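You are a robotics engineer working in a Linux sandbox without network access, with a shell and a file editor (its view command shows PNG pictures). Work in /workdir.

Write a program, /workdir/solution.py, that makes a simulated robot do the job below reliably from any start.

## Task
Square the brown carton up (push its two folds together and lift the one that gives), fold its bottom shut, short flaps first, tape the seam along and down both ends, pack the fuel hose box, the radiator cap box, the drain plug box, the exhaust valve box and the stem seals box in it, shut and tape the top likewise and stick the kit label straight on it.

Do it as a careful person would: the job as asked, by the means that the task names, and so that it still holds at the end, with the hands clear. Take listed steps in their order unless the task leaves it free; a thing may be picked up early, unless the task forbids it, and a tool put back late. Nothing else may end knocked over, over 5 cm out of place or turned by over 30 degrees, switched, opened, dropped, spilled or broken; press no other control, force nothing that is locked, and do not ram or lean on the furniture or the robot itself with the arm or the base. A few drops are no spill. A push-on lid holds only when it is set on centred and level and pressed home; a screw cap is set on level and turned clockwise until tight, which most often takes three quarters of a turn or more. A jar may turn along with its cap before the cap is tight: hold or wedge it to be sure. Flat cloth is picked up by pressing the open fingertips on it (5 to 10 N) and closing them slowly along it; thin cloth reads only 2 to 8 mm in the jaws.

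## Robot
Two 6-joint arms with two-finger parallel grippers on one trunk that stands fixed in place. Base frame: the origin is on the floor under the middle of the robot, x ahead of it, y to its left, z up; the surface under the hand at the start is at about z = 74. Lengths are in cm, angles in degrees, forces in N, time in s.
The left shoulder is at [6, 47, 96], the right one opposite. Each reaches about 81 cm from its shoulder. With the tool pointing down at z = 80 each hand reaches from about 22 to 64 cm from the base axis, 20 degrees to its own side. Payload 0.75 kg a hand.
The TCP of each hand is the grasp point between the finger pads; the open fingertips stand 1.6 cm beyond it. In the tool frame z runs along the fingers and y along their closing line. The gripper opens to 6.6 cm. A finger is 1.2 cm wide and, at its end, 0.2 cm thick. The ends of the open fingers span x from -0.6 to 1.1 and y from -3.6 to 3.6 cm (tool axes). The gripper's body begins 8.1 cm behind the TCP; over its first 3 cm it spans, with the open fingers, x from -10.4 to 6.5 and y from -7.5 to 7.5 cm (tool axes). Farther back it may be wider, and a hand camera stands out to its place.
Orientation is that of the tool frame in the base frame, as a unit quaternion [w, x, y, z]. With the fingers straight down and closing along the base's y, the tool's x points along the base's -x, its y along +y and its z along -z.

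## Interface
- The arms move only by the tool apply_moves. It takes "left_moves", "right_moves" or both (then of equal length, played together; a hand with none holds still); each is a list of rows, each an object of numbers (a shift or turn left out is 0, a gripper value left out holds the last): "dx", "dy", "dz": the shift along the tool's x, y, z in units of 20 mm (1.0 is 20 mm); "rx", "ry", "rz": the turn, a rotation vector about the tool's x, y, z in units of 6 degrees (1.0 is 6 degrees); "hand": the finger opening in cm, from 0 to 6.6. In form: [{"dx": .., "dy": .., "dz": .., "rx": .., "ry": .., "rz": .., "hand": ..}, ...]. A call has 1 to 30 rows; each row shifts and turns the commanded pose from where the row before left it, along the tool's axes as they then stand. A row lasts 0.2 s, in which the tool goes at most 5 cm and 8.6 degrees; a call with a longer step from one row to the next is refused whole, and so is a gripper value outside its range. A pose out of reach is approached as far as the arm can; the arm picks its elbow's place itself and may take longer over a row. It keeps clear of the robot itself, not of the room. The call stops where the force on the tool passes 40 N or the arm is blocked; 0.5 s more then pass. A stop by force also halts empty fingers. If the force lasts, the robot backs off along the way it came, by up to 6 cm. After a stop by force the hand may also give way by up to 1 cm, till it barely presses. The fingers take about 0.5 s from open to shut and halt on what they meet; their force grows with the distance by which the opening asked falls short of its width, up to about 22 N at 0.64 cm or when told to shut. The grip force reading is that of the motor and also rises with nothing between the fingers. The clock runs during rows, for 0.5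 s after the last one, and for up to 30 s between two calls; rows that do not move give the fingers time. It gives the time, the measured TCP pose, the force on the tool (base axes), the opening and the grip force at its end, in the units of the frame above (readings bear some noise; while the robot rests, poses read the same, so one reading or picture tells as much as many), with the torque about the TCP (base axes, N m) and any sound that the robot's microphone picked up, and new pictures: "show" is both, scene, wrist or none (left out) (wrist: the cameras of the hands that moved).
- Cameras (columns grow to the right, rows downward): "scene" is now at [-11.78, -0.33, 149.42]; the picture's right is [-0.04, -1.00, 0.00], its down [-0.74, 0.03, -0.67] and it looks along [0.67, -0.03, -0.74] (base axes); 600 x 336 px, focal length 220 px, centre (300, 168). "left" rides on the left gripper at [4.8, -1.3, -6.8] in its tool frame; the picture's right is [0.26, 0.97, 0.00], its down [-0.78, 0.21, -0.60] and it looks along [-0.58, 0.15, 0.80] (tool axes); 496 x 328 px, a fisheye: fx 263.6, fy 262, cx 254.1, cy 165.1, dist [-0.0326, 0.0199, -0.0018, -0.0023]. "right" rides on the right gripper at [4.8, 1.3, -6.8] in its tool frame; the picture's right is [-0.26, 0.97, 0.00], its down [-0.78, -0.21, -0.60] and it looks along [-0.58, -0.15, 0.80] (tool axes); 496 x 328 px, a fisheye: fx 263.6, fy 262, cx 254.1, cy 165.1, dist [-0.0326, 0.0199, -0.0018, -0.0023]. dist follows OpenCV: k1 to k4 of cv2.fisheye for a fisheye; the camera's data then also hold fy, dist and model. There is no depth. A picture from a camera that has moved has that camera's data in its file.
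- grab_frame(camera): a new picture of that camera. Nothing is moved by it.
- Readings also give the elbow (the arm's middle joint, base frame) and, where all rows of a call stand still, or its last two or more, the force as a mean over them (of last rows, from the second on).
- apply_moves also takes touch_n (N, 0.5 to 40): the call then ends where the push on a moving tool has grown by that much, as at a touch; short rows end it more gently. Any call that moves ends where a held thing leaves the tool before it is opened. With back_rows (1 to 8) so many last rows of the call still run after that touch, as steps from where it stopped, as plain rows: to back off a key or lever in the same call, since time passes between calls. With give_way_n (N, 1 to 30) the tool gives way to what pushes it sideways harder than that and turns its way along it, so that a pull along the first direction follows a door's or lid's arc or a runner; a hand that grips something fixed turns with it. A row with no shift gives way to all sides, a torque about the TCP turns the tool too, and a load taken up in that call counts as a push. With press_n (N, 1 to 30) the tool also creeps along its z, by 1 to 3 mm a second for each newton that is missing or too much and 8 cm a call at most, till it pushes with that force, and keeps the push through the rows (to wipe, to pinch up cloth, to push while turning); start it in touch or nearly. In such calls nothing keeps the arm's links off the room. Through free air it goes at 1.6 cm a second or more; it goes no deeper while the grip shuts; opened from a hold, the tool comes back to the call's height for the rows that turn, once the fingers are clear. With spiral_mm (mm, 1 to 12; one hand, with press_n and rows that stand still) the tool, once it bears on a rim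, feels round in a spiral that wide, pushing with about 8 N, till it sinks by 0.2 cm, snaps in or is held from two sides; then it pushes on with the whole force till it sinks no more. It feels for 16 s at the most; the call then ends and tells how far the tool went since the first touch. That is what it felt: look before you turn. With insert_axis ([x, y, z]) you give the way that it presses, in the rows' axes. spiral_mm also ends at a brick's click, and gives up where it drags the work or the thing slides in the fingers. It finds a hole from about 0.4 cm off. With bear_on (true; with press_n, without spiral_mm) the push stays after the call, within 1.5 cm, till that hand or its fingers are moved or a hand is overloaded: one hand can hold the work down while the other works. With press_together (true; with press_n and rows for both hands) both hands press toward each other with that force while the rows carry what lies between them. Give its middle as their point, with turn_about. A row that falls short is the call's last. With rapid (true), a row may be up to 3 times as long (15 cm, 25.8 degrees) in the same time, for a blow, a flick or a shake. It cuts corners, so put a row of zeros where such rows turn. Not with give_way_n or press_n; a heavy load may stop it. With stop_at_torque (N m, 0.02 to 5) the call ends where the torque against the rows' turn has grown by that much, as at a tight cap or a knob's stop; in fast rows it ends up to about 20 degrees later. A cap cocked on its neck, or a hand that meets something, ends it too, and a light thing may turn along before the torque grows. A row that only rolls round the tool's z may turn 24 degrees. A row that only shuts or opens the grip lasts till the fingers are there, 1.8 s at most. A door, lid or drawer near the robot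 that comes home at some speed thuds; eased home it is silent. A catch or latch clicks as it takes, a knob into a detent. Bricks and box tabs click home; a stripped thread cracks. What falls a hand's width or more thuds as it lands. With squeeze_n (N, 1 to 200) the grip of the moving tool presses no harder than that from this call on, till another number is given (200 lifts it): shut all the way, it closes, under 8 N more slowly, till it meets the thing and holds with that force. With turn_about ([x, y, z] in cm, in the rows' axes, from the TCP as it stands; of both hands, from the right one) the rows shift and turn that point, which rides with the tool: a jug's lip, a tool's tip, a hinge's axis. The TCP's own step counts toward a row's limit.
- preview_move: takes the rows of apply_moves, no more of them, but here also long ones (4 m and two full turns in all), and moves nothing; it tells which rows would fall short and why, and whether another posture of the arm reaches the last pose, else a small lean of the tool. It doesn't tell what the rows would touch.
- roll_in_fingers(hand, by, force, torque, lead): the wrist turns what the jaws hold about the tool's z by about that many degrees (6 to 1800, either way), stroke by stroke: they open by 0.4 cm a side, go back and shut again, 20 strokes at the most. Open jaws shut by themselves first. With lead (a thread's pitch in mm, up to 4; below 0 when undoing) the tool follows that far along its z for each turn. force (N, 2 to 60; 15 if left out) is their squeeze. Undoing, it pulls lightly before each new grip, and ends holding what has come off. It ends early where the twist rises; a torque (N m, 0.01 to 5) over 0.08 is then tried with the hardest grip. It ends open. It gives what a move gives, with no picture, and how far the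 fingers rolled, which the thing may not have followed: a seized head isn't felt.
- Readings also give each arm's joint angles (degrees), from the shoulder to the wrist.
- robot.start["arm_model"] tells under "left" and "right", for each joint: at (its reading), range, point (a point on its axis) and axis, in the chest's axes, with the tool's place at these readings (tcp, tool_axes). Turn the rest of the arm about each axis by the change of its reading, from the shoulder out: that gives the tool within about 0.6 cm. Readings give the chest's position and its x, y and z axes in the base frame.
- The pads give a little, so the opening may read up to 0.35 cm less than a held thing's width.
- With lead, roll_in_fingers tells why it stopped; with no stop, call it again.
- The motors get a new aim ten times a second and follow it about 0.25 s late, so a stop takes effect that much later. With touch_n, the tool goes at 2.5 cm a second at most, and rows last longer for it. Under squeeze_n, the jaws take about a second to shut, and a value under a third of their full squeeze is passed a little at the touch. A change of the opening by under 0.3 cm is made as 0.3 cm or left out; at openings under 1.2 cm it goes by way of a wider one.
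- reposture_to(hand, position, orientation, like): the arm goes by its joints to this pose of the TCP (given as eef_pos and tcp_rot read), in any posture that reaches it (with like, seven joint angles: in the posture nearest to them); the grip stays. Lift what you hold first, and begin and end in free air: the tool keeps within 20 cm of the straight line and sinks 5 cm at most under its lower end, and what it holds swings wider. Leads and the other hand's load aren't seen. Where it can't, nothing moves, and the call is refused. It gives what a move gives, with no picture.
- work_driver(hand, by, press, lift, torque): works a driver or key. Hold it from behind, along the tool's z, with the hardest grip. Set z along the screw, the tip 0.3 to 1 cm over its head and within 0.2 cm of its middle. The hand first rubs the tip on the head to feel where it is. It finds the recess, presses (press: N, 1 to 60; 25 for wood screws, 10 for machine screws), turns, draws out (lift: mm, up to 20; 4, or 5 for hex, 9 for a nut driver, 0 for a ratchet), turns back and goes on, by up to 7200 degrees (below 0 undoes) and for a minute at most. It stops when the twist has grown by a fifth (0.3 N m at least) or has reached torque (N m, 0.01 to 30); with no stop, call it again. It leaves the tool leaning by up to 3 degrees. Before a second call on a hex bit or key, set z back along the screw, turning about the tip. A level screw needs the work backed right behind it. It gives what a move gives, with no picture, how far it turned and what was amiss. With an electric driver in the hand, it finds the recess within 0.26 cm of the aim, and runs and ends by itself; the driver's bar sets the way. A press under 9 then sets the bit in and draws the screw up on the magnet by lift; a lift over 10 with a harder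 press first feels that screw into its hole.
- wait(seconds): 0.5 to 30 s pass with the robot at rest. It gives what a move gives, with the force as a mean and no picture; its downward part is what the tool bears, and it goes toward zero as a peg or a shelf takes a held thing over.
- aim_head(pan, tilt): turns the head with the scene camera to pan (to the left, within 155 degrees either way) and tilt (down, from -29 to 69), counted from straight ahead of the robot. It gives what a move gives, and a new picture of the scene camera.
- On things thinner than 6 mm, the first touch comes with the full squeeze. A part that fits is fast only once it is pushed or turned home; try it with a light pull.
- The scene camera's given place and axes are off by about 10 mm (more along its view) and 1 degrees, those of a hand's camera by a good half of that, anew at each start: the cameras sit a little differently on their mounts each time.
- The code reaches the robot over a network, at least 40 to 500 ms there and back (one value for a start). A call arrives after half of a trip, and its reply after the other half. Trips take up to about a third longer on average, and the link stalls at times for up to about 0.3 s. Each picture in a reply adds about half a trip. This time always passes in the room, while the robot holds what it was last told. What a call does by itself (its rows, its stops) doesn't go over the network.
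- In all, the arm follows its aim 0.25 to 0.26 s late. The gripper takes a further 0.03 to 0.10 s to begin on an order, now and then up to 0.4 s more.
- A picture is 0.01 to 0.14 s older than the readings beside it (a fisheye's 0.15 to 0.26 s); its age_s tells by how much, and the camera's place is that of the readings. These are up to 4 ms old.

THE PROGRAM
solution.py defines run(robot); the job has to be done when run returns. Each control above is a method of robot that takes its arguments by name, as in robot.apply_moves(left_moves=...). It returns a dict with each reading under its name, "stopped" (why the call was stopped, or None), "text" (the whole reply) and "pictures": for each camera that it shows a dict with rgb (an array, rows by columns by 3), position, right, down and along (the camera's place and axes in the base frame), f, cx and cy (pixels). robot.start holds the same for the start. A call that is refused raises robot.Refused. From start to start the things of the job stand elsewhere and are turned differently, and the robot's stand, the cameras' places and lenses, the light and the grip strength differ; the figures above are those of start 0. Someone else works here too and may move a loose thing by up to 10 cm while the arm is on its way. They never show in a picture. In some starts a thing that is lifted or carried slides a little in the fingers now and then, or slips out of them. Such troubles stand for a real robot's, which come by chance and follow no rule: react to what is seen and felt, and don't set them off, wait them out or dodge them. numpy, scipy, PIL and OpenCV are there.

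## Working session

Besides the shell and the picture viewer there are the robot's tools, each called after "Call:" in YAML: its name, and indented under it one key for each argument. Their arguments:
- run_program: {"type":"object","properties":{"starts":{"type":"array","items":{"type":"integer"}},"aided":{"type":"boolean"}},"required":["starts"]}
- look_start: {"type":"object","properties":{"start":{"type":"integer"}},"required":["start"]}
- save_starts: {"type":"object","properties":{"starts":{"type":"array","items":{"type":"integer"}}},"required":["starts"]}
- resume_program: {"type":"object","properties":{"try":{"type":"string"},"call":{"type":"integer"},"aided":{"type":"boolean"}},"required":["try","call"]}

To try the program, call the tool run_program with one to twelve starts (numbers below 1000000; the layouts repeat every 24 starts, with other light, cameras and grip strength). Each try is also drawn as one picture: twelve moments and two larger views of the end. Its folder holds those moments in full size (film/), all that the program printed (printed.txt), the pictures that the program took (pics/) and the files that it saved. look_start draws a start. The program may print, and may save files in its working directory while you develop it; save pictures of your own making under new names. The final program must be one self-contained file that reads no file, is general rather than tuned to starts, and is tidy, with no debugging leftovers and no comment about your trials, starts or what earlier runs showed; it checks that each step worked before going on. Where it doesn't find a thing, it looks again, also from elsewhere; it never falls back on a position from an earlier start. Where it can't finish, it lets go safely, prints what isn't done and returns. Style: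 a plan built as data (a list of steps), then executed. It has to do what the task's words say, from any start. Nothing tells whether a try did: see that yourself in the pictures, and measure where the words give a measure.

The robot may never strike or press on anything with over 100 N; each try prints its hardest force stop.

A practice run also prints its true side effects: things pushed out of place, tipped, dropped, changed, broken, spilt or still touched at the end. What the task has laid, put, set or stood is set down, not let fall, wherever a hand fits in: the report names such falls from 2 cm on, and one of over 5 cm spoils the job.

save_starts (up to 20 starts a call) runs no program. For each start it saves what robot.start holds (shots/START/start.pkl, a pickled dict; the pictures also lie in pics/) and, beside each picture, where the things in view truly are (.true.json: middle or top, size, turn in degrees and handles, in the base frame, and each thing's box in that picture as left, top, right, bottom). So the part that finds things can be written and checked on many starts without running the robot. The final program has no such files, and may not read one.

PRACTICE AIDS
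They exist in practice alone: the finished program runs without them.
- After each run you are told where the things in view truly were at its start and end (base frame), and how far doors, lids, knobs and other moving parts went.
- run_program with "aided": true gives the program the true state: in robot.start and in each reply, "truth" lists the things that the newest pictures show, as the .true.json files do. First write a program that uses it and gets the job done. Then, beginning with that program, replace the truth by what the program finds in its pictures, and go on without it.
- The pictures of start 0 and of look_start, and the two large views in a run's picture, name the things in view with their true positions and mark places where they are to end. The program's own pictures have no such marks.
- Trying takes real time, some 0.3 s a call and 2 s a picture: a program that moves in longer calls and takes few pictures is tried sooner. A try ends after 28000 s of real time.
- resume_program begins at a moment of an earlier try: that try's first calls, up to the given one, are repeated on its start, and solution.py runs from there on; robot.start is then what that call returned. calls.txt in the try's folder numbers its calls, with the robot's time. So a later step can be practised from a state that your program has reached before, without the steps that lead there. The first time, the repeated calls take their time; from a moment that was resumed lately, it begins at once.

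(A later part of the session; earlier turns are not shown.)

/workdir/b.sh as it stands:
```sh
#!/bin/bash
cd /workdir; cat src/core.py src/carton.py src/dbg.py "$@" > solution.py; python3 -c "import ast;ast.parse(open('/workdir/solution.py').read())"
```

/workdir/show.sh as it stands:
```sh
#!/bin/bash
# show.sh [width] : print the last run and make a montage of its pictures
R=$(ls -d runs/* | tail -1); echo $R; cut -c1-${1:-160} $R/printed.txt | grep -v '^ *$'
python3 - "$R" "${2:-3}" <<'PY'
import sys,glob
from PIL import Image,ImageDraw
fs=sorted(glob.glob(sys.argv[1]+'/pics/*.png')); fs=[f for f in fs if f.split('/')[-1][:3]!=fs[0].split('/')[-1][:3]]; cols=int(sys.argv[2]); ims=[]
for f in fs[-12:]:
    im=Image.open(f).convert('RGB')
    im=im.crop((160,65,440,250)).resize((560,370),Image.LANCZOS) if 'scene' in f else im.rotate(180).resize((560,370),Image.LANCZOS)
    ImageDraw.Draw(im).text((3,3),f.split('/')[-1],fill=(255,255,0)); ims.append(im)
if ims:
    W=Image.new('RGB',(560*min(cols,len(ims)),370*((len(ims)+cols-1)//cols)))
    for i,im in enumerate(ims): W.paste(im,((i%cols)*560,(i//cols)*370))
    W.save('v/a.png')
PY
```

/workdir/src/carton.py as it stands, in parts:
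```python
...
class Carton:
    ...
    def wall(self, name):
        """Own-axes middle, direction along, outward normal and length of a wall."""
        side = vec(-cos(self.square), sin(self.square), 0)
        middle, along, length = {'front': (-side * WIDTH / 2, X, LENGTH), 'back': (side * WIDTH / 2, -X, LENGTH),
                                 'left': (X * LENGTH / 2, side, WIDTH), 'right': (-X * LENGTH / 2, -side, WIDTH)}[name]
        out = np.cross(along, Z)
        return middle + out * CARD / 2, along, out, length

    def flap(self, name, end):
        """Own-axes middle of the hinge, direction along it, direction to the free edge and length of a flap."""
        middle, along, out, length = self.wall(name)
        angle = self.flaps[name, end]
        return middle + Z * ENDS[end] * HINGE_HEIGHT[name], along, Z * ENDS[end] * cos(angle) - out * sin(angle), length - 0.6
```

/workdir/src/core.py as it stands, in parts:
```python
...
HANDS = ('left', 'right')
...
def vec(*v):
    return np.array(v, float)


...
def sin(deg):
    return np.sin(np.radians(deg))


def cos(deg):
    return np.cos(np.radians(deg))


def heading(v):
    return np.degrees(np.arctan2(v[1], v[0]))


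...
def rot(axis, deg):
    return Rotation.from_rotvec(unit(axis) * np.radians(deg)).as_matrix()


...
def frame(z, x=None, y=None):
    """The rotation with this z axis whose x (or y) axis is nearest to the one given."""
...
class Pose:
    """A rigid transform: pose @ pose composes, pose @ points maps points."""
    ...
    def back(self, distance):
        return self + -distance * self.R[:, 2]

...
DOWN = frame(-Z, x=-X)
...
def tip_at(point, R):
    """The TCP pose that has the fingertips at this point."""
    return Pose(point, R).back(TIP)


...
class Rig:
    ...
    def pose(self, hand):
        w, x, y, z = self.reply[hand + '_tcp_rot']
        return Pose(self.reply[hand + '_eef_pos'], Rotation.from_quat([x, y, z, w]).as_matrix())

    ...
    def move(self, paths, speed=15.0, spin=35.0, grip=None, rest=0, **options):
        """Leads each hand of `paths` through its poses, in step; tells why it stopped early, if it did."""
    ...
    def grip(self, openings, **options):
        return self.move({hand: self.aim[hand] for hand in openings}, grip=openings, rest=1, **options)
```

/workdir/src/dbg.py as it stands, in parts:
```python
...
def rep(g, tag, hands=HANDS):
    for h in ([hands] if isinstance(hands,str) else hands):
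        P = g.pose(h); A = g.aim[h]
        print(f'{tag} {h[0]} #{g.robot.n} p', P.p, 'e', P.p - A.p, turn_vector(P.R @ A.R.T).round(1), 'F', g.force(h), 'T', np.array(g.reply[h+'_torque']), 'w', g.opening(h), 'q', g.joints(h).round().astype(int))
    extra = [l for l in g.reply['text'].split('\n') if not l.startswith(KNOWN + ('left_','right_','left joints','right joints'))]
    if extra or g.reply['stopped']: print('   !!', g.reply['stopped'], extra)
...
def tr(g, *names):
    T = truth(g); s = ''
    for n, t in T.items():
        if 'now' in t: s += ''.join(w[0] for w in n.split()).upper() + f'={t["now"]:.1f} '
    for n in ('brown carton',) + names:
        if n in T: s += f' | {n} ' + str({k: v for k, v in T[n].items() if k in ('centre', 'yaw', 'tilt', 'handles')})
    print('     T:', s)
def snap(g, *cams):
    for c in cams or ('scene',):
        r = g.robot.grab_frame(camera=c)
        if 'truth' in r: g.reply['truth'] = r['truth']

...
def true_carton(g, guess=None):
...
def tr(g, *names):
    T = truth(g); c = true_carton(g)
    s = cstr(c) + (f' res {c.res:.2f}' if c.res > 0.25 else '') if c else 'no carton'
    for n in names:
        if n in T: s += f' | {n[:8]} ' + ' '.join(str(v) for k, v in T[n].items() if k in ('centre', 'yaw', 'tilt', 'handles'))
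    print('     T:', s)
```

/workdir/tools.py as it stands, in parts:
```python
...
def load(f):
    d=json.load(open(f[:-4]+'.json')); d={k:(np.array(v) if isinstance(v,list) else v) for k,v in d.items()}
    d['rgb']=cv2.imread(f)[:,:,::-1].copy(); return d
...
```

```bash
cd /workdir && cat src/e2.py && cat mont.py && cat tools.py && ls tries | tail -20
```

```text
def main(g, mem):
    g.robot.n=60
    c=true_carton(g); tr(g)
    C=Pose([*c.pose.p[:2],74+8.85],rot(Z,heading(c.pose.R[:,0])-90))
    a=g.aim['left']
    g.move({'right':g.aim['right']+vec(0.5,-0.3,1)})
    g.move({'left':[a+vec(0,2,1.5),a+vec(0,4,10)]},grip={'left':6.6}); rep(g,'away','left'); tr(g)
    RLh=frame(-Y,x=-X); RRh=frame(Y,x=-Z)
    def L(d): return tip_at([0,12.35+d,0],RLh)
    def R(d): return tip_at([0,-12.35-d,0],RRh)
    g.move({'left':[C@L(4)+3*Z,C@L(3),C@L(0)]}); rep(g,'wall','left'); tr(g); snap(g)
    def RR(t): return frame([0.0, sin(t), -cos(t)], x=[0,-cos(t),-sin(t)])
    for y,z,t in [(-13.5,9,50),(-14.5,7,70),(-14,4,90),(-13.5,0,90),(-12,0,90)]:
        g.move({'right':C@tip_at([0,y,z],RR(t))},speed=6); rep(g,'slide','right'); tr(g)
    g.move({'right':C@R(-1.2),'left':C@L(-1.2)},grip={'right':5}); rep(g,'pinch'); tr(g); snap(g)
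    D=Pose([38,2,74+19])
    g.move({'right':[C@R(-1.2)+8*Z,D@R(-1.2)],'left':[C@L(-1.2)+8*Z,D@L(-1.2)]},speed=8); rep(g,'lift'); tr(g)
    E=D.turned(Y,90)
    g.move({'right':E@R(-1.2),'left':E@L(-1.2)},spin=25); rep(g,'rot'); tr(g); snap(g)
    E=E+-5.6*Z
    g.move({'right':E@R(-1.2),'left':E@L(-1.2)},speed=5); rep(g,'down'); tr(g)
    g.move({'right':E@R(1),'left':E@L(1)},speed=5);  tr(g)
    g.move({'right':E@R(8),'left':E@L(8)},speed=5);  tr(g); 
    g.reply=g.robot.wait(seconds=10); snap(g); tr(g)
#!/usr/bin/env python3
# usage: mont.py out cols scale rot files...
import sys
from PIL import Image, ImageDraw
out,cols,sc,rot=sys.argv[1],int(sys.argv[2]),float(sys.argv[3]),int(sys.argv[4]); fs=sys.argv[5:]
ims=[]
for f in fs:
    crop=None
    if '@' in f: f,c=f.split('@'); crop=tuple(map(int,c.split(',')))
    im=Image.open(f).convert('RGB')
    if crop: im=im.crop(crop)
    if rot and 'scene' not in f and 'film' not in f: im=im.rotate(180)
    im=im.resize((int(im.width*sc),int(im.height*sc)),Image.LANCZOS)
    ImageDraw.Draw(im).text((3,3),'/'.join(f.split('/')[-3::2]),fill=(255,255,0)); ims.append(im)
w=max(i.width for i in ims);h=max(i.height for i in ims)
W=Image.new('RGB',(w*min(cols,len(ims)),h*((len(ims)+cols-1)//cols)))
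for i,im in enumerate(ims): W.paste(im,((i%cols)*w,(i//cols)*h))
W.save(out)
import numpy as np, cv2, json, glob
from scipy.spatial.transform import Rotation as Rot
np.set_printoptions(precision=2,suppress=True,linewidth=170)
def load(f):
    d=json.load(open(f[:-4]+'.json')); d={k:(np.array(v) if isinstance(v,list) else v) for k,v in d.items()}
    d['rgb']=cv2.imread(f)[:,:,::-1].copy(); return d
def project(c,P):
    P=np.asarray(P,float); Q=(P-c['position'])@np.column_stack([c['right'],c['down'],c['along']])
    if 'dist' in c:
        r=np.hypot(Q[...,0],Q[...,1])+1e-9; t=np.arctan2(r,Q[...,2]); k=c['dist']
        td=t*(1+k[0]*t**2+k[1]*t**4+k[2]*t**6+k[3]*t**8); td=np.where(t>1.4,10,td)
        return np.stack([c['cx']+c['f']*td*Q[...,0]/r,c['cy']+c['fy']*td*Q[...,1]/r],-1)
    return np.stack([c['cx']+c['f']*Q[...,0]/Q[...,2],c['cy']+c['f']*Q[...,1]/Q[...,2]],-1)
def ortho(c,x0,x1,y0,y1,z,s,grid=5):
    xs=x1-np.arange(int((x1-x0)*s))/s; ys=y1-np.arange(int((y1-y0)*s))/s
    P=np.stack([*np.meshgrid(xs,ys,indexing='ij'),np.full((len(xs),len(ys)),z)],-1)
    uv=project(c,P).astype(np.float32)-0.5
    im=cv2.remap(c['rgb'],uv[...,0],uv[...,1],cv2.INTER_CUBIC)
    if grid:
        for x in range(int(np.ceil(x0/grid))*grid,int(x1)+1,grid):
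            r=int((x1-x)*s); im[min(r,len(im)-1),::3]=(0,255,255); cv2.putText(im,str(x),(2,r-2),0,0.4,(0,255,255))
        for y in range(int(np.ceil(y0/grid))*grid,int(y1)+1,grid):
            r=int((y1-y)*s); im[::3,min(r,im.shape[1]-1)]=(0,255,255); cv2.putText(im,str(y),(r+2,12),0,0.4,(0,255,255))
    return im
def save(f,im): cv2.imwrite(f,np.ascontiguousarray(im[:,:,::-1]) if im.ndim==3 else im)ls: cannot access 'tries': No such file or directory
```

View /workdir/start0/pics/000_scene.png

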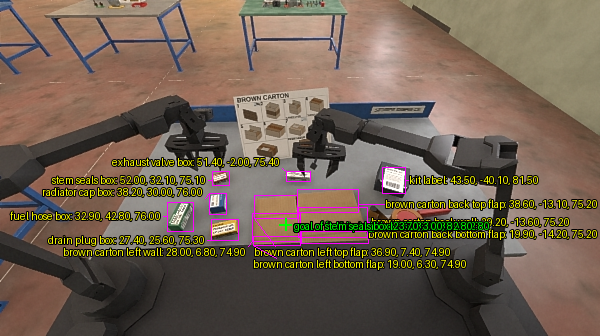

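```bash
cd /workdir && ls runs runs/014_start5 runs/014_start5/film && cat shots/5/pics/*scene*.true.json | python3 -c "
import json,sys
d=json.load(sys.stdin)
for k,v in d.items():
    if k!='things': print(k,v)
for t in d['things']: print(t)
"
```

```text
runs:
003_start16
004_start5
005_start5
006_start5
007_start5
008_start5
009_start5
010_start5
011_start5
012_start5
013_start5
014_start5

runs/014_start5:
calls.txt
film
film.png
pics
printed.txt
solution.py
state.pkl

runs/014_start5/film:
00_93s.png
01_93s.png
02_100s.png
03_101s.png
04_106s.png
05_109s.png
06_109s.png
07_116s.png
08_116s.png
09_133s.png
10_133s.png
11_133s.png
time_s 0.0
{'name': 'brown carton', 'centre': [38.5, 8.5, 74.2], 'size': [24.0, 10.1, 0.4], 'yaw': -90.0, 'tilt': 0, 'foot_top_z': [74.0, 74.3]}
{'name': 'fuel hose box', 'centre': [31.5, 28.2, 76.0], 'size': [10.0, 4.5, 4.0], 'yaw': 21.0, 'tilt': 0, 'foot_top_z': [74.0, 78.0], 'box': [194, 197, 217, 233]}
{'name': 'brown carton inside', 'top': [34.0, 8.5, 82.8], 'size': [22.8, 15.8], 'yaw': -90.0}
{'name': 'radiator cap box', 'centre': [42.8, 32.2, 76.0], 'size': [6.2, 5.5, 4.0], 'yaw': 180.0, 'tilt': 0, 'foot_top_z': [74.0, 78.0], 'box': [189, 176, 211, 197]}
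{'name': 'drain plug box', 'centre': [57.0, 28.3, 75.3], 'size': [9.0, 4.8, 2.6], 'yaw': -42.0, 'tilt': 0, 'foot_top_z': [74.0, 76.6], 'box': [205, 146, 232, 169]}
{'name': 'exhaust valve box', 'centre': [46.1, 44.4, 75.4], 'size': [10.5, 2.8, 2.8], 'yaw': -96.0, 'tilt': 0, 'foot_top_z': [74.0, 76.8], 'box': [151, 175, 185, 187]}
{'name': 'stem seals box', 'centre': [26.6, 38.4, 75.1], 'size': [6.0, 4.5, 2.2], 'yaw': 62.0, 'tilt': 0, 'foot_top_z': [74.0, 76.2], 'box': [157, 220, 184, 243]}
{'name': 'kit label', 'centre': [53.5, -40.5, 81.5], 'size': [7.6, 11.4, 0.0], 'yaw': -90.0, 'tilt': 0, 'foot_top_z': [81.4, 81.6]}
{'name': 'brown carton back bottom flap', 'centre': [29.1, -8.5, 75.2], 'handles': [[25.6, -12.4, 75.2]], 'moves': 'turns', 'axis': [0.0, -1.0, 0.0], 'pivot': [33.4, -8.5, 75.2], 'now': 0.0, 'shut_open': [90.0, 0.0], 'box': [284, 205, 360, 232]}
{'name': 'brown carton back wall', 'centre': [38.5, -8.5, 75.2], 'moves': 'turns', 'axis': [-1.0, 0.0, 0.0], 'pivot': [38.5, -20.5, 75.0], 'now': 178.0, 'shut_open': [90.0, 0.0], 'box': [283, 180, 356, 208]}
{'name': 'brown carton front bottom flap', 'centre': [29.1, 8.5, 74.2], 'handles': [[25.6, 12.4, 74.2]], 'moves': 'turns', 'axis': [0.0, 1.0, 0.0], 'pivot': [33.4, 8.5, 74.2], 'now': 0.0, 'shut_open': [90.0, 0.0], 'box': [229, 209, 305, 236]}
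{'name': 'brown carton left bottom flap', 'centre': [29.5, 12.0, 74.9], 'handles': [[26.0, 9.3, 75.0]], 'moves': 'turns', 'axis': [0.0, -1.0, 0.03], 'pivot': [33.8, 12.0, 74.9], 'now': 0.0, 'shut_open': [90.0, 0.0], 'box': [229, 207, 282, 234]}
{'name': 'brown carton left wall', 'centre': [38.5, 12.0, 74.9], 'moves': 'turns', 'axis': [-1.0, 0.0, 0.0], 'pivot': [38.5, 3.5, 75.0], 'now': 2.0, 'shut_open': [90.0, 0.0], 'box': [231, 184, 283, 210]}
{'name': 'brown carton back top flap', 'centre': [47.9, -8.5, 75.2], 'handles': [[51.4, -8.5, 75.2]], 'moves': 'turns', 'axis': [0.0, 1.0, 0.0], 'pivot': [43.6, -8.5, 75.2], 'now': 0.0, 'shut_open': [90.0, 0.0], 'box': [286, 162, 350, 183]}
{'name': 'brown carton front top flap', 'centre': [47.9, 8.5, 74.2], 'handles': [[51.4, 8.5, 74.2]], 'moves': 'turns', 'axis': [0.0, -1.0, 0.0], 'pivot': [43.6, 8.5, 74.2], 'now': 0.0, 'shut_open': [90.0, 0.0]}
{'name': 'brown carton left top flap', 'centre': [47.5, 12.0, 74.9], 'handles': [[51.0, 12.0, 74.9]], 'moves': 'turns', 'axis': [0.0, 1.0, -0.03], 'pivot': [43.2, 12.0, 74.9], 'now': 0.0, 'shut_open': [90.0, 0.0], 'box': [236, 166, 282, 186]}
```

```bash
cd /workdir && cat > src/e2.py <<'EOF'
def main(g, mem):
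    g.robot.n=79
    snap(g); c=true_carton(g); tr(g)
    L,R=g.aim['left'],g.aim['right']
    g.move({'left':[L+vec(0,0,22),Pose([36,22,110],DOWN)],'right':[R+vec(0,0,22),Pose([36,-22,110],DOWN)]},grip={'left':0,'right':0})
    snap(g); c=true_carton(g); tr(g)
    def fold(hand,wall,angs,r=6.0):
        c=true_carton(g)
        hinge,along,d,_=c.flap(wall,'bottom'); _,_,out,_=c.wall(wall)
        H=c.pose@hinge; out=c.pose.R@out
        def P(a,off=0.6):
            dd=Z*cos(a)-out*sin(a); n=out*cos(a)+Z*sin(a)
            return tip_at(H+dd*r+n*off, DOWN)
        g.move({hand:[P(0,2)+8*Z,P(0,2)]})
        last=0
        for a in angs:
            g.move({hand:[P(b) for b in np.linspace(last,a,max(2,int((a-last)/15)))]},speed=8); rep(g,f'fold {a}',hand); snap(g); tr(g)
            g.move({hand:[P(b) for b in np.linspace(a,max(0,a-75),5)]},speed=8); last=max(0,a-75); snap(g); tr(g)
        g.move({hand:g.aim[hand]+vec(*out[:2]*8,12)}); g.robot.wait(seconds=10); snap(g); tr(g)
    fold('left','left',[45,90,120,150])
    fold('right','right',[140])
EOF
./b.sh src/e2.py
```

```text
(no output)
```

Call:
resume_program:
  try: "014_start5"
  call: 79
  aided: true

```text
start 5: the program ran to its end; ended at 199 s after 31 calls; force stops 0; side effects: none; picture: runs/015_start5/film.png
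truly, at the start (base frame, cm): brown carton middle [38.5, 8.5, 74.2], turned -90.0 degrees; fuel hose box middle [31.5, 28.2, 76.0], turned 21.0 degrees; brown carton inside top [34.0, 8.5, 82.8], turned -90.0 degrees; radiator cap box middle [42.8, 32.2, 76.0], turned 180.0 degrees; drain plug box middle [57.0, 28.3, 75.3], turned -42.0 degrees; exhaust valve box middle [46.1, 44.4, 75.4], turned -96.0 degrees; stem seals box middle [26.6, 38.4, 75.1], turned 62.0 degrees; kit label middle [53.5, -40.5, 81.5], turned -90.0 degrees; brown carton back bottom flap middle [29.1, -8.5, 75.2], turned to 0.0 degrees (shut 90.0, open 0.0); brown carton back wall middle [38.5, -8.5, 75.2], turned to 178.0 degrees (shut 90.0, open 0.0); brown carton front bottom flap middle [29.1, 8.5, 74.2], turned to 0.0 degrees (shut 90.0, open 0.0); brown carton left bottom flap middle [29.5, 12.0, 74.9], turned to 0.0 degrees (shut 90.0, open 0.0); brown carton left wall middle [38.5, 12.0, 74.9], turned to 2.0 degrees (shut 90.0, open 0.0); brown carton back top flap middle [47.9, -8.5, 75.2], turned to 0.0 degrees (shut 90.0, open 0.0); brown carton front top flap middle [47.9, 8.5, 74.2], turned to 0.0 degrees (shut 90.0, open 0.0); brown carton left top flap middle [47.5, 12.0, 74.9], turned to 0.0 degrees (shut 90.0, open 0.0)
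truly, at the end (base frame, cm): brown carton middle [26.8, 2.6, 87.6], turned -66.0 degrees; fuel hose box middle [28.4, 52.1, 76.0], turned 3.0 degrees; brown carton inside top [34.7, 6.1, 92.1], turned -66.0 degrees; radiator cap box middle [40.2, 56.0, 76.0], turned -179.0 degrees; drain plug box middle [57.2, 28.6, 75.3], turned -42.0 degrees; exhaust valve box middle [45.7, 45.3, 75.4], turned -97.0 degrees; stem seals box middle [26.6, 38.4, 75.1], turned 62.0 degrees; kit label middle [53.5, -40.5, 81.5], turned -90.0 degrees; brown carton left bottom flap middle [30.5, 12.7, 96.6], turned to 0.2 degrees (shut 90.0, open 0.0); brown carton right bottom flap middle [40.3, -9.5, 96.6], turned to 0.7 degrees (shut 90.0, open 0.0); brown carton back bottom flap middle [44.0, 0.5, 97.0], turned to 0.1 degrees (shut 90.0, open 0.0); brown carton front bottom flap middle [26.8, 2.6, 97.0], turned to 0.1 degrees (shut 90.0, open 0.0); brown carton left wall middle [30.5, 12.7, 87.6], turned to 58.3 degrees (shut 90.0, open 0.0); brown carton right wall middle [40.3, -9.6, 87.6], turned to 58.3 degrees (shut 90.0, open 0.0); brown carton back wall middle [44.0, 0.5, 87.6], turned to 121.7 degrees (shut 90.0, open 0.0); brown carton left top flap middle [30.5, 12.6, 78.7], turned to 0.5 degrees (shut 90.0, open 0.0)
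truly, parts that move: brown carton back bottom flap turns from 90 (shut) to 0 (open) degrees: 0 at the start, 0 to 0.1 on the way, 0.1 at the end; brown carton back wall turns from 90 (shut) to 0 (open) degrees: 178 at the start, 76.1 to 178 on the way, 121.7 at the end; brown carton front bottom flap turns from 90 (shut) to 0 (open) degrees: 0 at the start, 0 to 0.1 on the way, 0.1 at the end; brown carton left bottom flap turns from 90 (shut) to 0 (open) degrees: 0 at the start, -10.5 to 2.1 on the way, 0.2 at the end; brown carton left wall turns from 90 (shut) to 0 (open) degrees: 2 at the start, 2 to 104 on the way, 58.3 at the end; brown carton back top flap turns from 90 (shut) to 0 (open) degrees: 0 at the start, 0 to 0.5 on the way, 0.5 at the end; brown carton front top flap turns from 90 (shut) to 0 (open) degrees: 0 at the start, -2 to 1 on the way, 1 at the end; brown carton left top flap turns from 90 (shut) to 0 (open) degrees: 0 at the start, 0 to 0.5 on the way, 0.5 at the end
```

```bash
cd /workdir && ./show.sh 190
```

```text
runs/015_start5
resumed (np.float64(0.2700000000000031), 78, '../014_start5/state.pkl')
     T: p [36.8   2.5  87.64] u [-0.01  1.   -0.  ] w [ 0. -0. -1.] sq 68.3 bot[r-0 l0] top[r0 b0 l0]
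     T: p [36.8   2.5  87.62] u [-0.01  1.    0.  ] w [ 0.  0. -1.] sq 68.3 bot[f0 r-0 b0 l0] top[l0]
fold 45 l #84 p [35.31 11.65 98.91] e [-0.02  0.56  0.32] [ 0.2 -0.1  0. ] F [-3.5  5.7 -0.4] T [ 0.02  0.11 -0.03] w 0.0 q [50 21 75  0 84 50]
     T: p [35.12 -2.35 87.62] u [-0.09  1.    0.  ] w [ 0.  0. -1.] sq 60.3 bot[f0 r-0 b0 l2] top[l0]
     T: p [35.12 -2.34 87.62] u [-0.09  1.    0.  ] w [ 0.  0. -1.] sq 60.3 bot[f0 r-0 b0 l1] top[l0]
fold 90 l #88 p [34.68  9.2  95.29] e [0.13 0.15 0.77] [-0.5 -0.6 -0.1] F [ 1.  -0.2  1.9] T [ 0.06  0.12 -0.02] w 0.0 q [53 24 77  0 78 53]
     T: p [34.05 -5.4  87.63] u [-0.18  0.98  0.  ] w [-0.  0. -1.] sq 59.3 bot[f0 r-0 b0 l2] top[f0 l0]
     T: p [34.06 -5.39 87.62] u [-0.18  0.98  0.  ] w [ 0.  0. -1.] sq 59.3 bot[f0 r-0 b0 l2] top[l0]
fold 120 l #92 p [34.82  8.98 93.14] e [ 0.09 -0.55  1.7 ] [-1.7 -1.1  0.1] F [ 1.5 -3.  18.9] T [-0.17  0.65 -0.02] w 0.0 q [53 25 80  0 73 53]
     T: p [33.94 -5.45 87.62] u [-0.18  0.98  0.  ] w [-0.  0. -1.] sq 59.0 bot[f0 r-0 b0 l2] top[f0 l0]
     T: p [33.85 -5.45 87.62] u [-0.18  0.98  0.  ] w [-0.  0. -1.] sq 59.0 bot[f0 r-0 b0 l1] top[l0]
fold 150 l #96 p [35.93 10.38 92.88] e [ 0.49 -0.99  3.85] [-4.4 -2.6  0.9] F [ 1.9  0.  37.4] T [-0.98  1.21 -0.04] w 0.0 q [50 22 85  1 68 51]
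     T: p [34.34 -5.36 87.62] u [-0.18  0.98  0.  ] w [-0.  0. -1.] sq 59.0 bot[f0 r-0 b0 l-10] top[f-2 l0]
     T: p [33.86 -5.49 87.63] u [-0.19  0.98 -0.  ] w [-0. -0. -1.] sq 58.8 bot[f0 r-0 b0 l0] top[f1 l0]
     T: p [33.86 -5.48 87.62] u [-0.19  0.98  0.  ] w [ 0.  0. -1.] sq 58.8 bot[f0 r-0 b0 l0] top[l0]
fold 140 r #104 p [ 38.35 -12.21  93.73] e [0.81 1.18 4.03] [ 4.8 -3.2 -0.9] F [ 5.2  3.4 35.8] T [0.83 0.88 0.01] w 0.0 q [47 22 84  1 69 47]
     T: p [35.31  1.22 87.84] u [-0.41  0.91  0.02] w [ 0.    0.02 -1.  ] sq 58.3 bot[f0 r0 b0 l0] top[r0]
     T: p [35.4   1.54 87.62] u [-0.41  0.91 -0.  ] w [ 0. -0. -1.] sq 58.3 bot[f0 r1 b0 l0] top[r0]
     T: p [35.4   1.56 87.62] u [-0.41  0.91  0.  ] w [-0.  0. -1.] sq 58.3 bot[f0 r1 b0 l0] top[l0]
```

View /workdir/v/a.png

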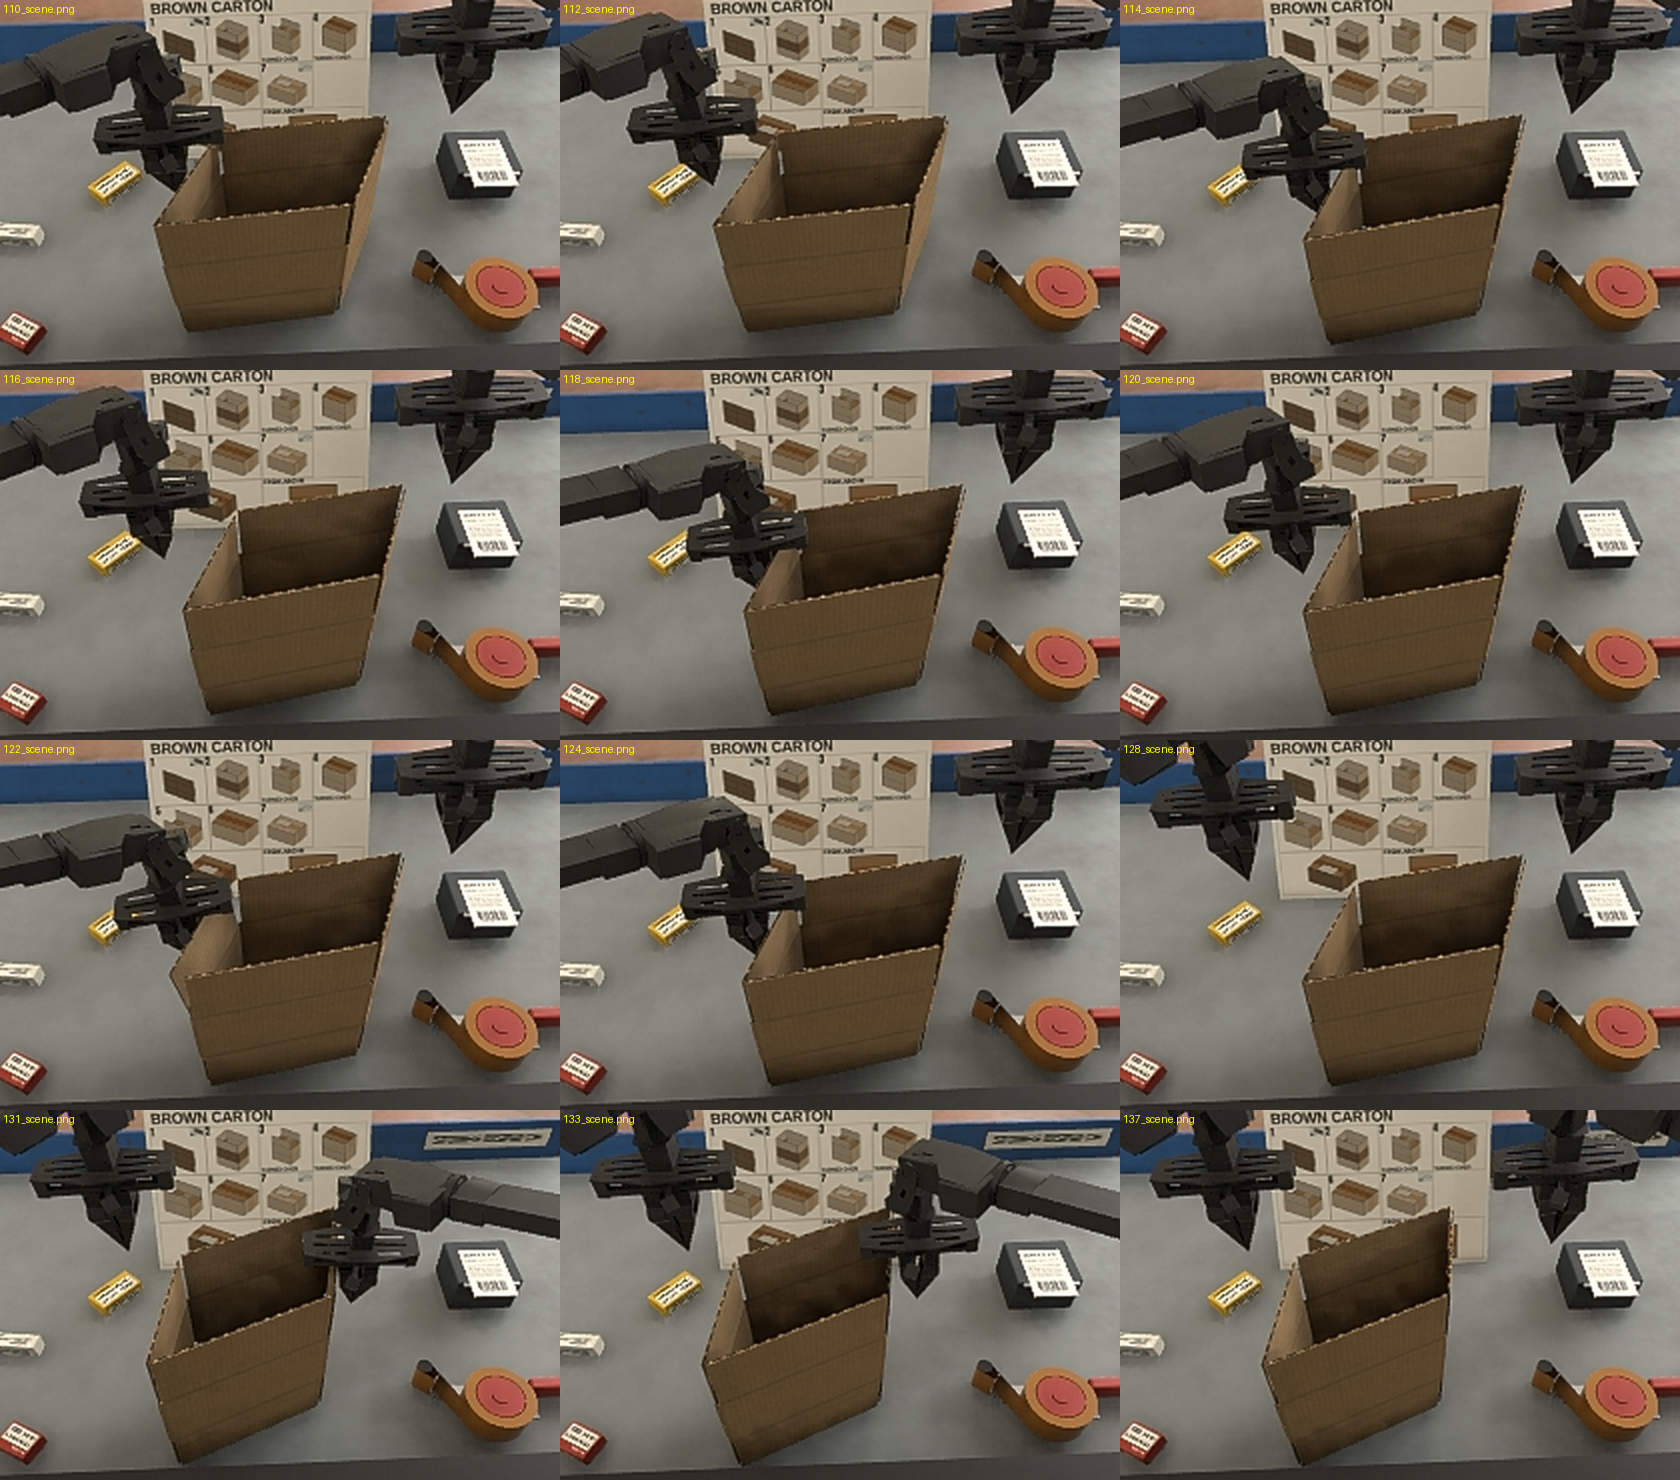

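```bash
cd /workdir && cat > src/e2.py <<'EOF'
def main(g, mem):
    g.robot.n=79
    snap(g); c=true_carton(g); tr(g)
    L,R=g.aim['left'],g.aim['right']
    g.move({'left':[L+vec(0,0,22),Pose([36,22,110],DOWN)],'right':[R+vec(0,0,22),Pose([36,-22,110],DOWN)]},grip={'left':5,'right':5})
    def at(c,wall,sq=None,a=0,r=6.0):
        c=copy.deepcopy(c)
        if sq: c.square=sq
        c.flaps[wall,'bottom']=a
        hinge,along,d,_=c.flap(wall,'bottom')
        al=c.pose.R@along
        if al[0]>0: al=-al
        return Pose(c.pose@(hinge+d*r),frame(-c.pose.R@d,x=al))
    for sq in (110,125,140):
        snap(g); c=true_carton(g); tr(g)
        g.move({h:[at(c,h).back(6),at(c,h)] for h in HANDS}); g.grip({h:0 for h in HANDS},squeeze_n=200); rep(g,'grip')
        g.move({h:at(c,h,sq) for h in HANDS}); rep(g,f'sq{sq}'); snap(g); tr(g)
        g.move({h:at(c,h,sq-40) for h in HANDS}); snap(g); tr(g)
        g.grip({h:5 for h in HANDS}); g.move({h:g.aim[h].back(6) for h in HANDS})
    snap(g); c=true_carton(g); tr(g)
EOF
./b.sh src/e2.py
```

```text
(no output)
```

Call:
resume_program:
  try: "014_start5"
  call: 79
  aided: true

```text
start 5: the program ran to its end; ended at 172 s after 30 calls; force stops 0; side effects: none; picture: runs/016_start5/film.png
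truly, at the start (base frame, cm): brown carton middle [38.5, 8.5, 74.2], turned -90.0 degrees; fuel hose box middle [31.5, 28.2, 76.0], turned 21.0 degrees; brown carton inside top [34.0, 8.5, 82.8], turned -90.0 degrees; radiator cap box middle [42.8, 32.2, 76.0], turned 180.0 degrees; drain plug box middle [57.0, 28.3, 75.3], turned -42.0 degrees; exhaust valve box middle [46.1, 44.4, 75.4], turned -96.0 degrees; stem seals box middle [26.6, 38.4, 75.1], turned 62.0 degrees; kit label middle [53.5, -40.5, 81.5], turned -90.0 degrees; brown carton back bottom flap middle [29.1, -8.5, 75.2], turned to 0.0 degrees (shut 90.0, open 0.0); brown carton back wall middle [38.5, -8.5, 75.2], turned to 178.0 degrees (shut 90.0, open 0.0); brown carton front bottom flap middle [29.1, 8.5, 74.2], turned to 0.0 degrees (shut 90.0, open 0.0); brown carton left bottom flap middle [29.5, 12.0, 74.9], turned to 0.0 degrees (shut 90.0, open 0.0); brown carton left wall middle [38.5, 12.0, 74.9], turned to 2.0 degrees (shut 90.0, open 0.0); brown carton back top flap middle [47.9, -8.5, 75.2], turned to 0.0 degrees (shut 90.0, open 0.0); brown carton front top flap middle [47.9, 8.5, 74.2], turned to 0.0 degrees (shut 90.0, open 0.0); brown carton left top flap middle [47.5, 12.0, 74.9], turned to 0.0 degrees (shut 90.0, open 0.0)
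truly, at the end (base frame, cm): brown carton middle [28.4, -1.6, 87.6], turned -81.0 degrees; fuel hose box middle [28.4, 52.1, 76.0], turned 3.0 degrees; brown carton inside top [37.0, -0.2, 92.1], turned -81.0 degrees; radiator cap box middle [40.2, 56.0, 76.0], turned -179.0 degrees; drain plug box middle [57.2, 28.6, 75.3], turned -42.0 degrees; exhaust valve box middle [45.7, 45.3, 75.4], turned -97.0 degrees; stem seals box middle [26.6, 38.4, 75.1], turned 62.0 degrees; kit label middle [53.5, -40.5, 81.5], turned -90.0 degrees; brown carton right bottom flap middle [38.7, -11.7, 96.6], turned to 1.2 degrees (shut 90.0, open 0.0); brown carton left bottom flap middle [35.1, 12.4, 96.6], turned to -1.2 degrees (shut 90.0, open 0.0); brown carton front bottom flap middle [28.4, -1.6, 97.0], turned to 0.1 degrees (shut 90.0, open 0.0); brown carton right wall middle [38.8, -11.8, 87.6], turned to 93.2 degrees (shut 90.0, open 0.0); brown carton back bottom flap middle [45.4, 2.0, 97.0], turned to 0.1 degrees (shut 90.0, open 0.0); brown carton left wall middle [35.1, 12.3, 87.6], turned to 93.2 degrees (shut 90.0, open 0.0); brown carton back wall middle [45.4, 2.0, 87.6], turned to 86.8 degrees (shut 90.0, open 0.0); brown carton right top flap middle [38.8, -11.8, 78.7], turned to 0.2 degrees (shut 90.0, open 0.0)
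truly, parts that move: brown carton back bottom flap turns from 90 (shut) to 0 (open) degrees: 0 at the start, 0 to 0.1 on the way, 0.1 at the end; brown carton back wall turns from 90 (shut) to 0 (open) degrees: 178 at the start, 45 to 178 on the way, 86.8 at the end; brown carton front bottom flap turns from 90 (shut) to 0 (open) degrees: 0 at the start, 0 to 0.1 on the way, 0.1 at the end; brown carton left bottom flap turns from 90 (shut) to 0 (open) degrees: 0 at the start, -3.7 to 0 on the way, -1.2 at the end; brown carton left wall turns from 90 (shut) to 0 (open) degrees: 2 at the start, 2 to 135 on the way, 93.2 at the end; brown carton back top flap turns from 90 (shut) to 0 (open) degrees: 0 at the start, 0 to 0.5 on the way, 0.5 at the end; brown carton front top flap turns from 90 (shut) to 0 (open) degrees: 0 at the start, 0 to 0 on the way, 0 at the end; brown carton left top flap turns from 90 (shut) to 0 (open) degrees: 0 at the start, 0 to 0.5 on the way, 0.5 at the end
```

```bash
cd /workdir && ./show.sh 190
```

```text
runs/016_start5
resumed (np.float64(0.0), 79, '../015_start5/state.pkl')
     T: p [36.8   2.5  87.64] u [-0.01  1.   -0.  ] w [ 0. -0. -1.] sq 68.3 bot[r-0 l0] top[r0 b0 l0]
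     T: p [36.8   2.5  87.62] u [-0.01  1.    0.  ] w [ 0.  0. -1.] sq 68.3 bot[f0 r-0 b0 l0] top[l0]
grip l #84 p [36.76 14.77 98.81] e [0.07 0.12 0.48] [-0.3 -0.6 -0.6] F [-1.6  0.1  1.4] T [ 0.1  -0.08 -0.17] w 0.24 q [46 17 80  0 82 25]
grip r #84 p [36.78 -9.41 98.97] e [-0.13  0.26  0.67] [ 0.6 -0.1  0.4] F [1.5 2.8 2. ] T [0.01 0.05 0.16] w 0.24 q [50 26 67  0 87 71]
sq110 l #85 p [36.48 14.57 98.77] e [-0.08 -0.08  0.44] [-0.2 -0.5 -1.9] F [-4.1  2.1 -0.4] T [-0.09 -0.33 -0.37] w 0.24 q [47 17 80  0 82 66]
sq110 r #85 p [37.17 -9.61 98.95] e [0.14 0.06 0.65] [ 0.7 -0.5 -0.7] F [4.2 4.2 5.8] T [ 0.   -0.06 -0.1 ] w 0.24 q [50 26 67  0 86 30]
     T: p [37.16  1.74 87.62] u [-0.07  1.   -0.  ] w [-0. -0. -1.] sq 104.8 bot[f0 r3 b0 l-3] top[r0]
     T: p [36.88  1.65 87.62] u [-0.07  1.   -0.  ] w [-0. -0. -1.] sq 69.1 bot[f0 r3 b0 l-4] top[r0]
     T: p [36.89  1.66 87.62] u [-0.07  1.    0.  ] w [-0.  0. -1.] sq 69.0 bot[f0 r1 b0 l-1] top[l0]
grip l #93 p [36.13 13.7  99.16] e [ 0.04 -0.08  0.82] [-0.3 -0.5 -0.5] F [0.3 0.2 2.8] T [ 0.17 -0.05 -0.2 ] w 0.24 q [48 18 79  0 83 31]
grip r #93 p [ 37.95 -10.62  98.6 ] e [ 0.25 -0.13  0.3 ] [0.1 0.3 0.5] F [3.2 2.2 1.5] T [0.02 0.16 0.13] w 0.24 q [48 26 67  0 87 65]
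sq125 l #94 p [35.95 13.22 99.09] e [ 0.03 -0.53  0.75] [-0.8 -1.  -2.4] F [ 3.  -7.9 11.5] T [ 0.05 -0.18 -0.44] w 0.27 q [48 18 79  0 82 85]
sq125 r #94 p [ 37.95 -10.45  98.58] e [0.08 0.01 0.28] [ 0.5  0.2 -1.3] F [-1.4 -0.6  0.3] T [ 0.36 -0.27 -0.23] w 0.24 q [49 26 67  0 86 11]
     T: p [36.91  0.42 87.64] u [-0.07  1.   -0.  ] w [ 0. -0. -1.] sq 121.2 bot[f0 r2 b0 l-4] top[r0]
     T: p [36.8   0.65 87.62] u [-0.08  1.   -0.  ] w [-0. -0. -1.] sq 87.7 bot[f0 r4 b0 l-3] top[r0]
     T: p [36.82  0.95 87.62] u [-0.1   0.99  0.  ] w [ 0.  0. -1.] sq 81.4 bot[f0 r1 b0 l-1] top[l0]
grip l #102 p [35.54 13.15 98.8 ] e [-0.03  0.11  0.46] [-0.2 -0.6 -0.8] F [ 2.5 -3.4  7.3] T [ 0.15  0.14 -0.2 ] w 0.24 q [49 18 79  0 82 46]
grip r #102 p [ 38.02 -11.04  97.75] e [-0.04  0.14 -0.55] [-0.4  0.9  0.3] F [2.3 5.3 0.8] T [0.08 0.04 0.06] w 0.24 q [48 26 69  0 86 50]
sq140 l #103 p [34.98 12.57 98.8 ] e [-0.44 -0.4   0.46] [-0.4 -0.3 -2.6] F [-5.6  0.  -0.2] T [-0.01 -0.35 -0.39] w 0.27 q [ 50  18  79   0  82 103]
sq140 r #103 p [ 38.01 -10.67  98.1 ] e [-0.2   0.43 -0.2 ] [ 0.4  0.6 -1.4] F [-1.3  1.8 -1.6] T [ 0.17 -0.03 -0.29] w 0.24 q [48 26 68  1 86 -6]
     T: p [36.68  0.19 87.84] u [-0.13  0.99 -0.01] w [ 0.01 -0.01 -1.  ] sq 135.0 bot[f0 r0 b0 l-1] top[r0]
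     T: p [36.93  0.1  87.79] u [-0.11  0.99 -0.01] w [ 0.01 -0.01 -1.  ] sq 101.1 bot[f0 r3 b0 l-3] top[r0]
     T: p [36.93  0.22 87.62] u [-0.15  0.99 -0.  ] w [ 0. -0. -1.] sq 93.2 bot[f0 r1 b0 l-1] top[r0]
```

```bash
cd /workdir && tail -2 runs/016_start5/calls.txt && cat > src/e2.py <<'EOF'
def main(g, mem):
    snap(g); c=true_carton(g); tr(g)
    C=Pose([*c.pose.p[:2],92.32],rot(Z,heading(c.pose.R[:,0])-90))
    S={'left':1,'right':-1}
    def P(h,a,r=6.0,off=0.5):
        s=S[h]; t=np.interp(a,[0,90,150],[50,25,10])
        R=frame([0,-s*sin(t),-cos(t)],x=[0,-s,0])
        return C@tip_at([0,s*(12.17-r*sin(a)+off*cos(a)),r*cos(a)+off*sin(a)],R)
    g.move({h:[g.aim[h]+vec(0,S[h]*7,0),P(h,0,off=4)+5*Z,P(h,0,off=3)] for h in HANDS},grip={h:2 for h in HANDS})
    last=0
    for a in [45,90,120,140]:
        g.move({h:[P(h,b) for b in np.linspace(last,a,max(2,int((a-last)/15)))] for h in HANDS},speed=8); rep(g,f'fold {a}'); snap(g); tr(g)
        g.move({h:[P(h,b) for b in np.linspace(a,max(0,a-85),5)] for h in HANDS},speed=8); last=max(0,a-85); snap(g); tr(g)
    g.move({h:g.aim[h]+vec(0,S[h]*8,12) for h in HANDS}); g.robot.wait(seconds=20); snap(g); tr(g)
EOF
./b.sh src/e2.py
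```

```text
108 171.9 s apply_moves
109 172.1 s grab_frame
```

Call:
resume_program:
  try: "016_start5"
  call: 109
  aided: true

```text
start 5: the program ran to its end; ended at 224 s after 21 calls; force stops 0; side effects: none; picture: runs/017_start5/film.png
truly, at the start (base frame, cm): brown carton middle [38.5, 8.5, 74.2], turned -90.0 degrees; fuel hose box middle [31.5, 28.2, 76.0], turned 21.0 degrees; brown carton inside top [34.0, 8.5, 82.8], turned -90.0 degrees; radiator cap box middle [42.8, 32.2, 76.0], turned 180.0 degrees; drain plug box middle [57.0, 28.3, 75.3], turned -42.0 degrees; exhaust valve box middle [46.1, 44.4, 75.4], turned -96.0 degrees; stem seals box middle [26.6, 38.4, 75.1], turned 62.0 degrees; kit label middle [53.5, -40.5, 81.5], turned -90.0 degrees; brown carton back bottom flap middle [29.1, -8.5, 75.2], turned to 0.0 degrees (shut 90.0, open 0.0); brown carton back wall middle [38.5, -8.5, 75.2], turned to 178.0 degrees (shut 90.0, open 0.0); brown carton front bottom flap middle [29.1, 8.5, 74.2], turned to 0.0 degrees (shut 90.0, open 0.0); brown carton left bottom flap middle [29.5, 12.0, 74.9], turned to 0.0 degrees (shut 90.0, open 0.0); brown carton left wall middle [38.5, 12.0, 74.9], turned to 2.0 degrees (shut 90.0, open 0.0); brown carton back top flap middle [47.9, -8.5, 75.2], turned to 0.0 degrees (shut 90.0, open 0.0); brown carton front top flap middle [47.9, 8.5, 74.2], turned to 0.0 degrees (shut 90.0, open 0.0); brown carton left top flap middle [47.5, 12.0, 74.9], turned to 0.0 degrees (shut 90.0, open 0.0)
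truly, at the end (base frame, cm): brown carton middle [28.6, -0.6, 87.6], turned -79.0 degrees; fuel hose box middle [28.4, 52.1, 76.0], turned 3.0 degrees; brown carton inside top [37.1, 1.1, 92.1], turned -79.0 degrees; radiator cap box middle [40.2, 56.0, 76.0], turned -179.0 degrees; drain plug box middle [57.2, 28.6, 75.3], turned -42.0 degrees; exhaust valve box middle [45.7, 45.3, 75.4], turned -97.0 degrees; stem seals box middle [26.6, 38.4, 75.1], turned 62.0 degrees; kit label middle [53.5, -40.5, 81.5], turned -90.0 degrees; brown carton right bottom flap middle [38.9, -7.1, 93.5], turned to 74.4 degrees (shut 90.0, open 0.0); brown carton left bottom flap middle [35.4, 8.8, 94.0], turned to 66.8 degrees (shut 90.0, open 0.0); brown carton right wall middle [39.6, -11.2, 87.6], turned to 87.7 degrees (shut 90.0, open 0.0); brown carton back bottom flap middle [45.7, 2.1, 97.0], turned to 0.1 degrees (shut 90.0, open 0.0); brown carton front bottom flap middle [28.6, -0.6, 97.0], turned to 0.1 degrees (shut 90.0, open 0.0); brown carton left wall middle [34.8, 12.7, 87.6], turned to 87.7 degrees (shut 90.0, open 0.0); brown carton back wall middle [45.7, 2.1, 87.6], turned to 92.3 degrees (shut 90.0, open 0.0); brown carton right top flap middle [39.5, -11.2, 78.7], turned to 0.2 degrees (shut 90.0, open 0.0)
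truly, parts that move: brown carton back bottom flap turns from 90 (shut) to 0 (open) degrees: 0 at the start, 0 to 0.1 on the way, 0.1 at the end; brown carton back wall turns from 90 (shut) to 0 (open) degrees: 178 at the start, 45 to 178 on the way, 92.3 at the end; brown carton front bottom flap turns from 90 (shut) to 0 (open) degrees: 0 at the start, 0 to 0.1 on the way, 0.1 at the end; brown carton left bottom flap turns from 90 (shut) to 0 (open) degrees: 0 at the start, -3.7 to 126 on the way, 66.8 at the end; brown carton left wall turns from 90 (shut) to 0 (open) degrees: 2 at the start, 2 to 135 on the way, 87.7 at the end; brown carton back top flap turns from 90 (shut) to 0 (open) degrees: 0 at the start, 0 to 0.5 on the way, 0.5 at the end; brown carton front top flap turns from 90 (shut) to 0 (open) degrees: 0 at the start, 0 to 0 on the way, 0 at the end; brown carton left top flap turns from 90 (shut) to 0 (open) degrees: 0 at the start, 0 to 0.5 on the way, 0.5 at the end
```

```bash
cd /workdir && ./show.sh 190
```

```text
runs/017_start5
resumed (np.float64(0.4399999999999942), 108, '../016_start5/state.pkl')
     T: p [36.93  0.22 87.62] u [-0.15  0.99 -0.  ] w [ 0. -0. -1.] sq 93.2 bot[f0 r1 b0 l-1] top[r0]
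fold 45 l #111 p [35.8   9.83 98.56] e [0.27 0.46 0.37] [ 0.2 -0.5  0.4] F [-4.4  7.2 -0.1] T [-0.06 -0.1   0.06] w 2.04 q [ 42   7 104  34  43 121]
fold 45 r #111 p [38.66 -9.57 98.82] e [ 0.33 -0.64  0.63] [ 0.6 -0.1 -0.6] F [-3.2 -7.9  0.7] T [0.   0.04 0.02] w 1.97 q [ 36  16  91  39  59 102]
     T: p [36.97  0.44 87.63] u [-0.16  0.99 -0.  ] w [ 0. -0. -1.] sq 91.4 bot[f0 r37 b0 l37] top[r0]
     T: p [36.95  0.57 87.63] u [-0.16  0.99 -0.  ] w [-0. -0. -1.] sq 91.2 bot[f0 r16 b0 l16] top[r0]
fold 90 l #115 p [36.23  7.21 95.13] e [0.34 0.22 0.86] [-0.7 -1.   0.2] F [-3.5  4.8  2. ] T [-0.12 -0.1   0.07] w 2.07 q [ 48  16  93  18  49 137]
fold 90 r #115 p [37.95 -6.47 95.39] e [-0.01  0.07  1.12] [ 1.1 -0.3 -0.3] F [-5.7 -5.4  2.7] T [ 0.11 -0.11 -0.1 ] w 1.97 q [ 44  23  83  24  60 116]
     T: p [37.06  0.69 87.63] u [-0.18  0.98 -0.  ] w [ 0. -0. -1.] sq 89.7 bot[f0 r83 b0 l76] top[r0]
     T: p [37.    0.69 87.62] u [-0.19  0.98 -0.  ] w [ 0. -0. -1.] sq 88.9 bot[f0 r42 b0 l38] top[r0]
fold 120 l #119 p [36.    7.36 92.16] e [0.16 0.01 0.88] [-0.7 -0.9 -0.3] F [-1.8  1.8  0.8] T [-0.17 -0.12  0.04] w 2.04 q [ 49  21  90  11  53 142]
fold 120 r #119 p [37.83 -6.58 92.51] e [-0.19  0.32  1.23] [ 1.3 -0.2 -0.1] F [-4.7 -2.8  2. ] T [ 0.13 -0.09 -0.02] w 1.97 q [ 46  26  81  17  62 121]
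     T: p [37.1   0.74 87.62] u [-0.2   0.98 -0.  ] w [ 0. -0. -1.] sq 88.2 bot[f0 r116 b0 l105] top[r0]
     T: p [37.09  0.74 87.62] u [-0.2   0.98 -0.  ] w [ 0. -0. -1.] sq 88.1 bot[f0 r61 b0 l55] top[r0]
fold 140 l #123 p [35.74  8.25 90.18] e [ 0.06 -0.15  0.57] [-0.7 -0.5 -0.4] F [-3.4  3.3  1.3] T [-0.16 -0.1  -0.02] w 2.04 q [ 50  23  90   8  56 144]
fold 140 r #123 p [38.06 -7.46 90.77] e [-0.12  0.5   1.16] [ 1.6 -0.3  0.2] F [-3.2 -0.4  2.6] T [ 0.15 -0.09  0.  ] w 1.97 q [ 47  28  81  12  63 123]
     T: p [37.13  0.83 87.63] u [-0.2   0.98  0.  ] w [-0.  0. -1.] sq 87.7 bot[f0 r140 l126] top[r0 l0]
     T: p [37.16  0.74 87.62] u [-0.19  0.98 -0.  ] w [ 0. -0. -1.] sq 87.7 bot[f0 r74 b0 l67] top[r0]
     T: p [37.16  0.74 87.62] u [-0.19  0.98 -0.  ] w [ 0. -0. -1.] sq 87.7 bot[f0 r74 b0 l67] top[r0]
```

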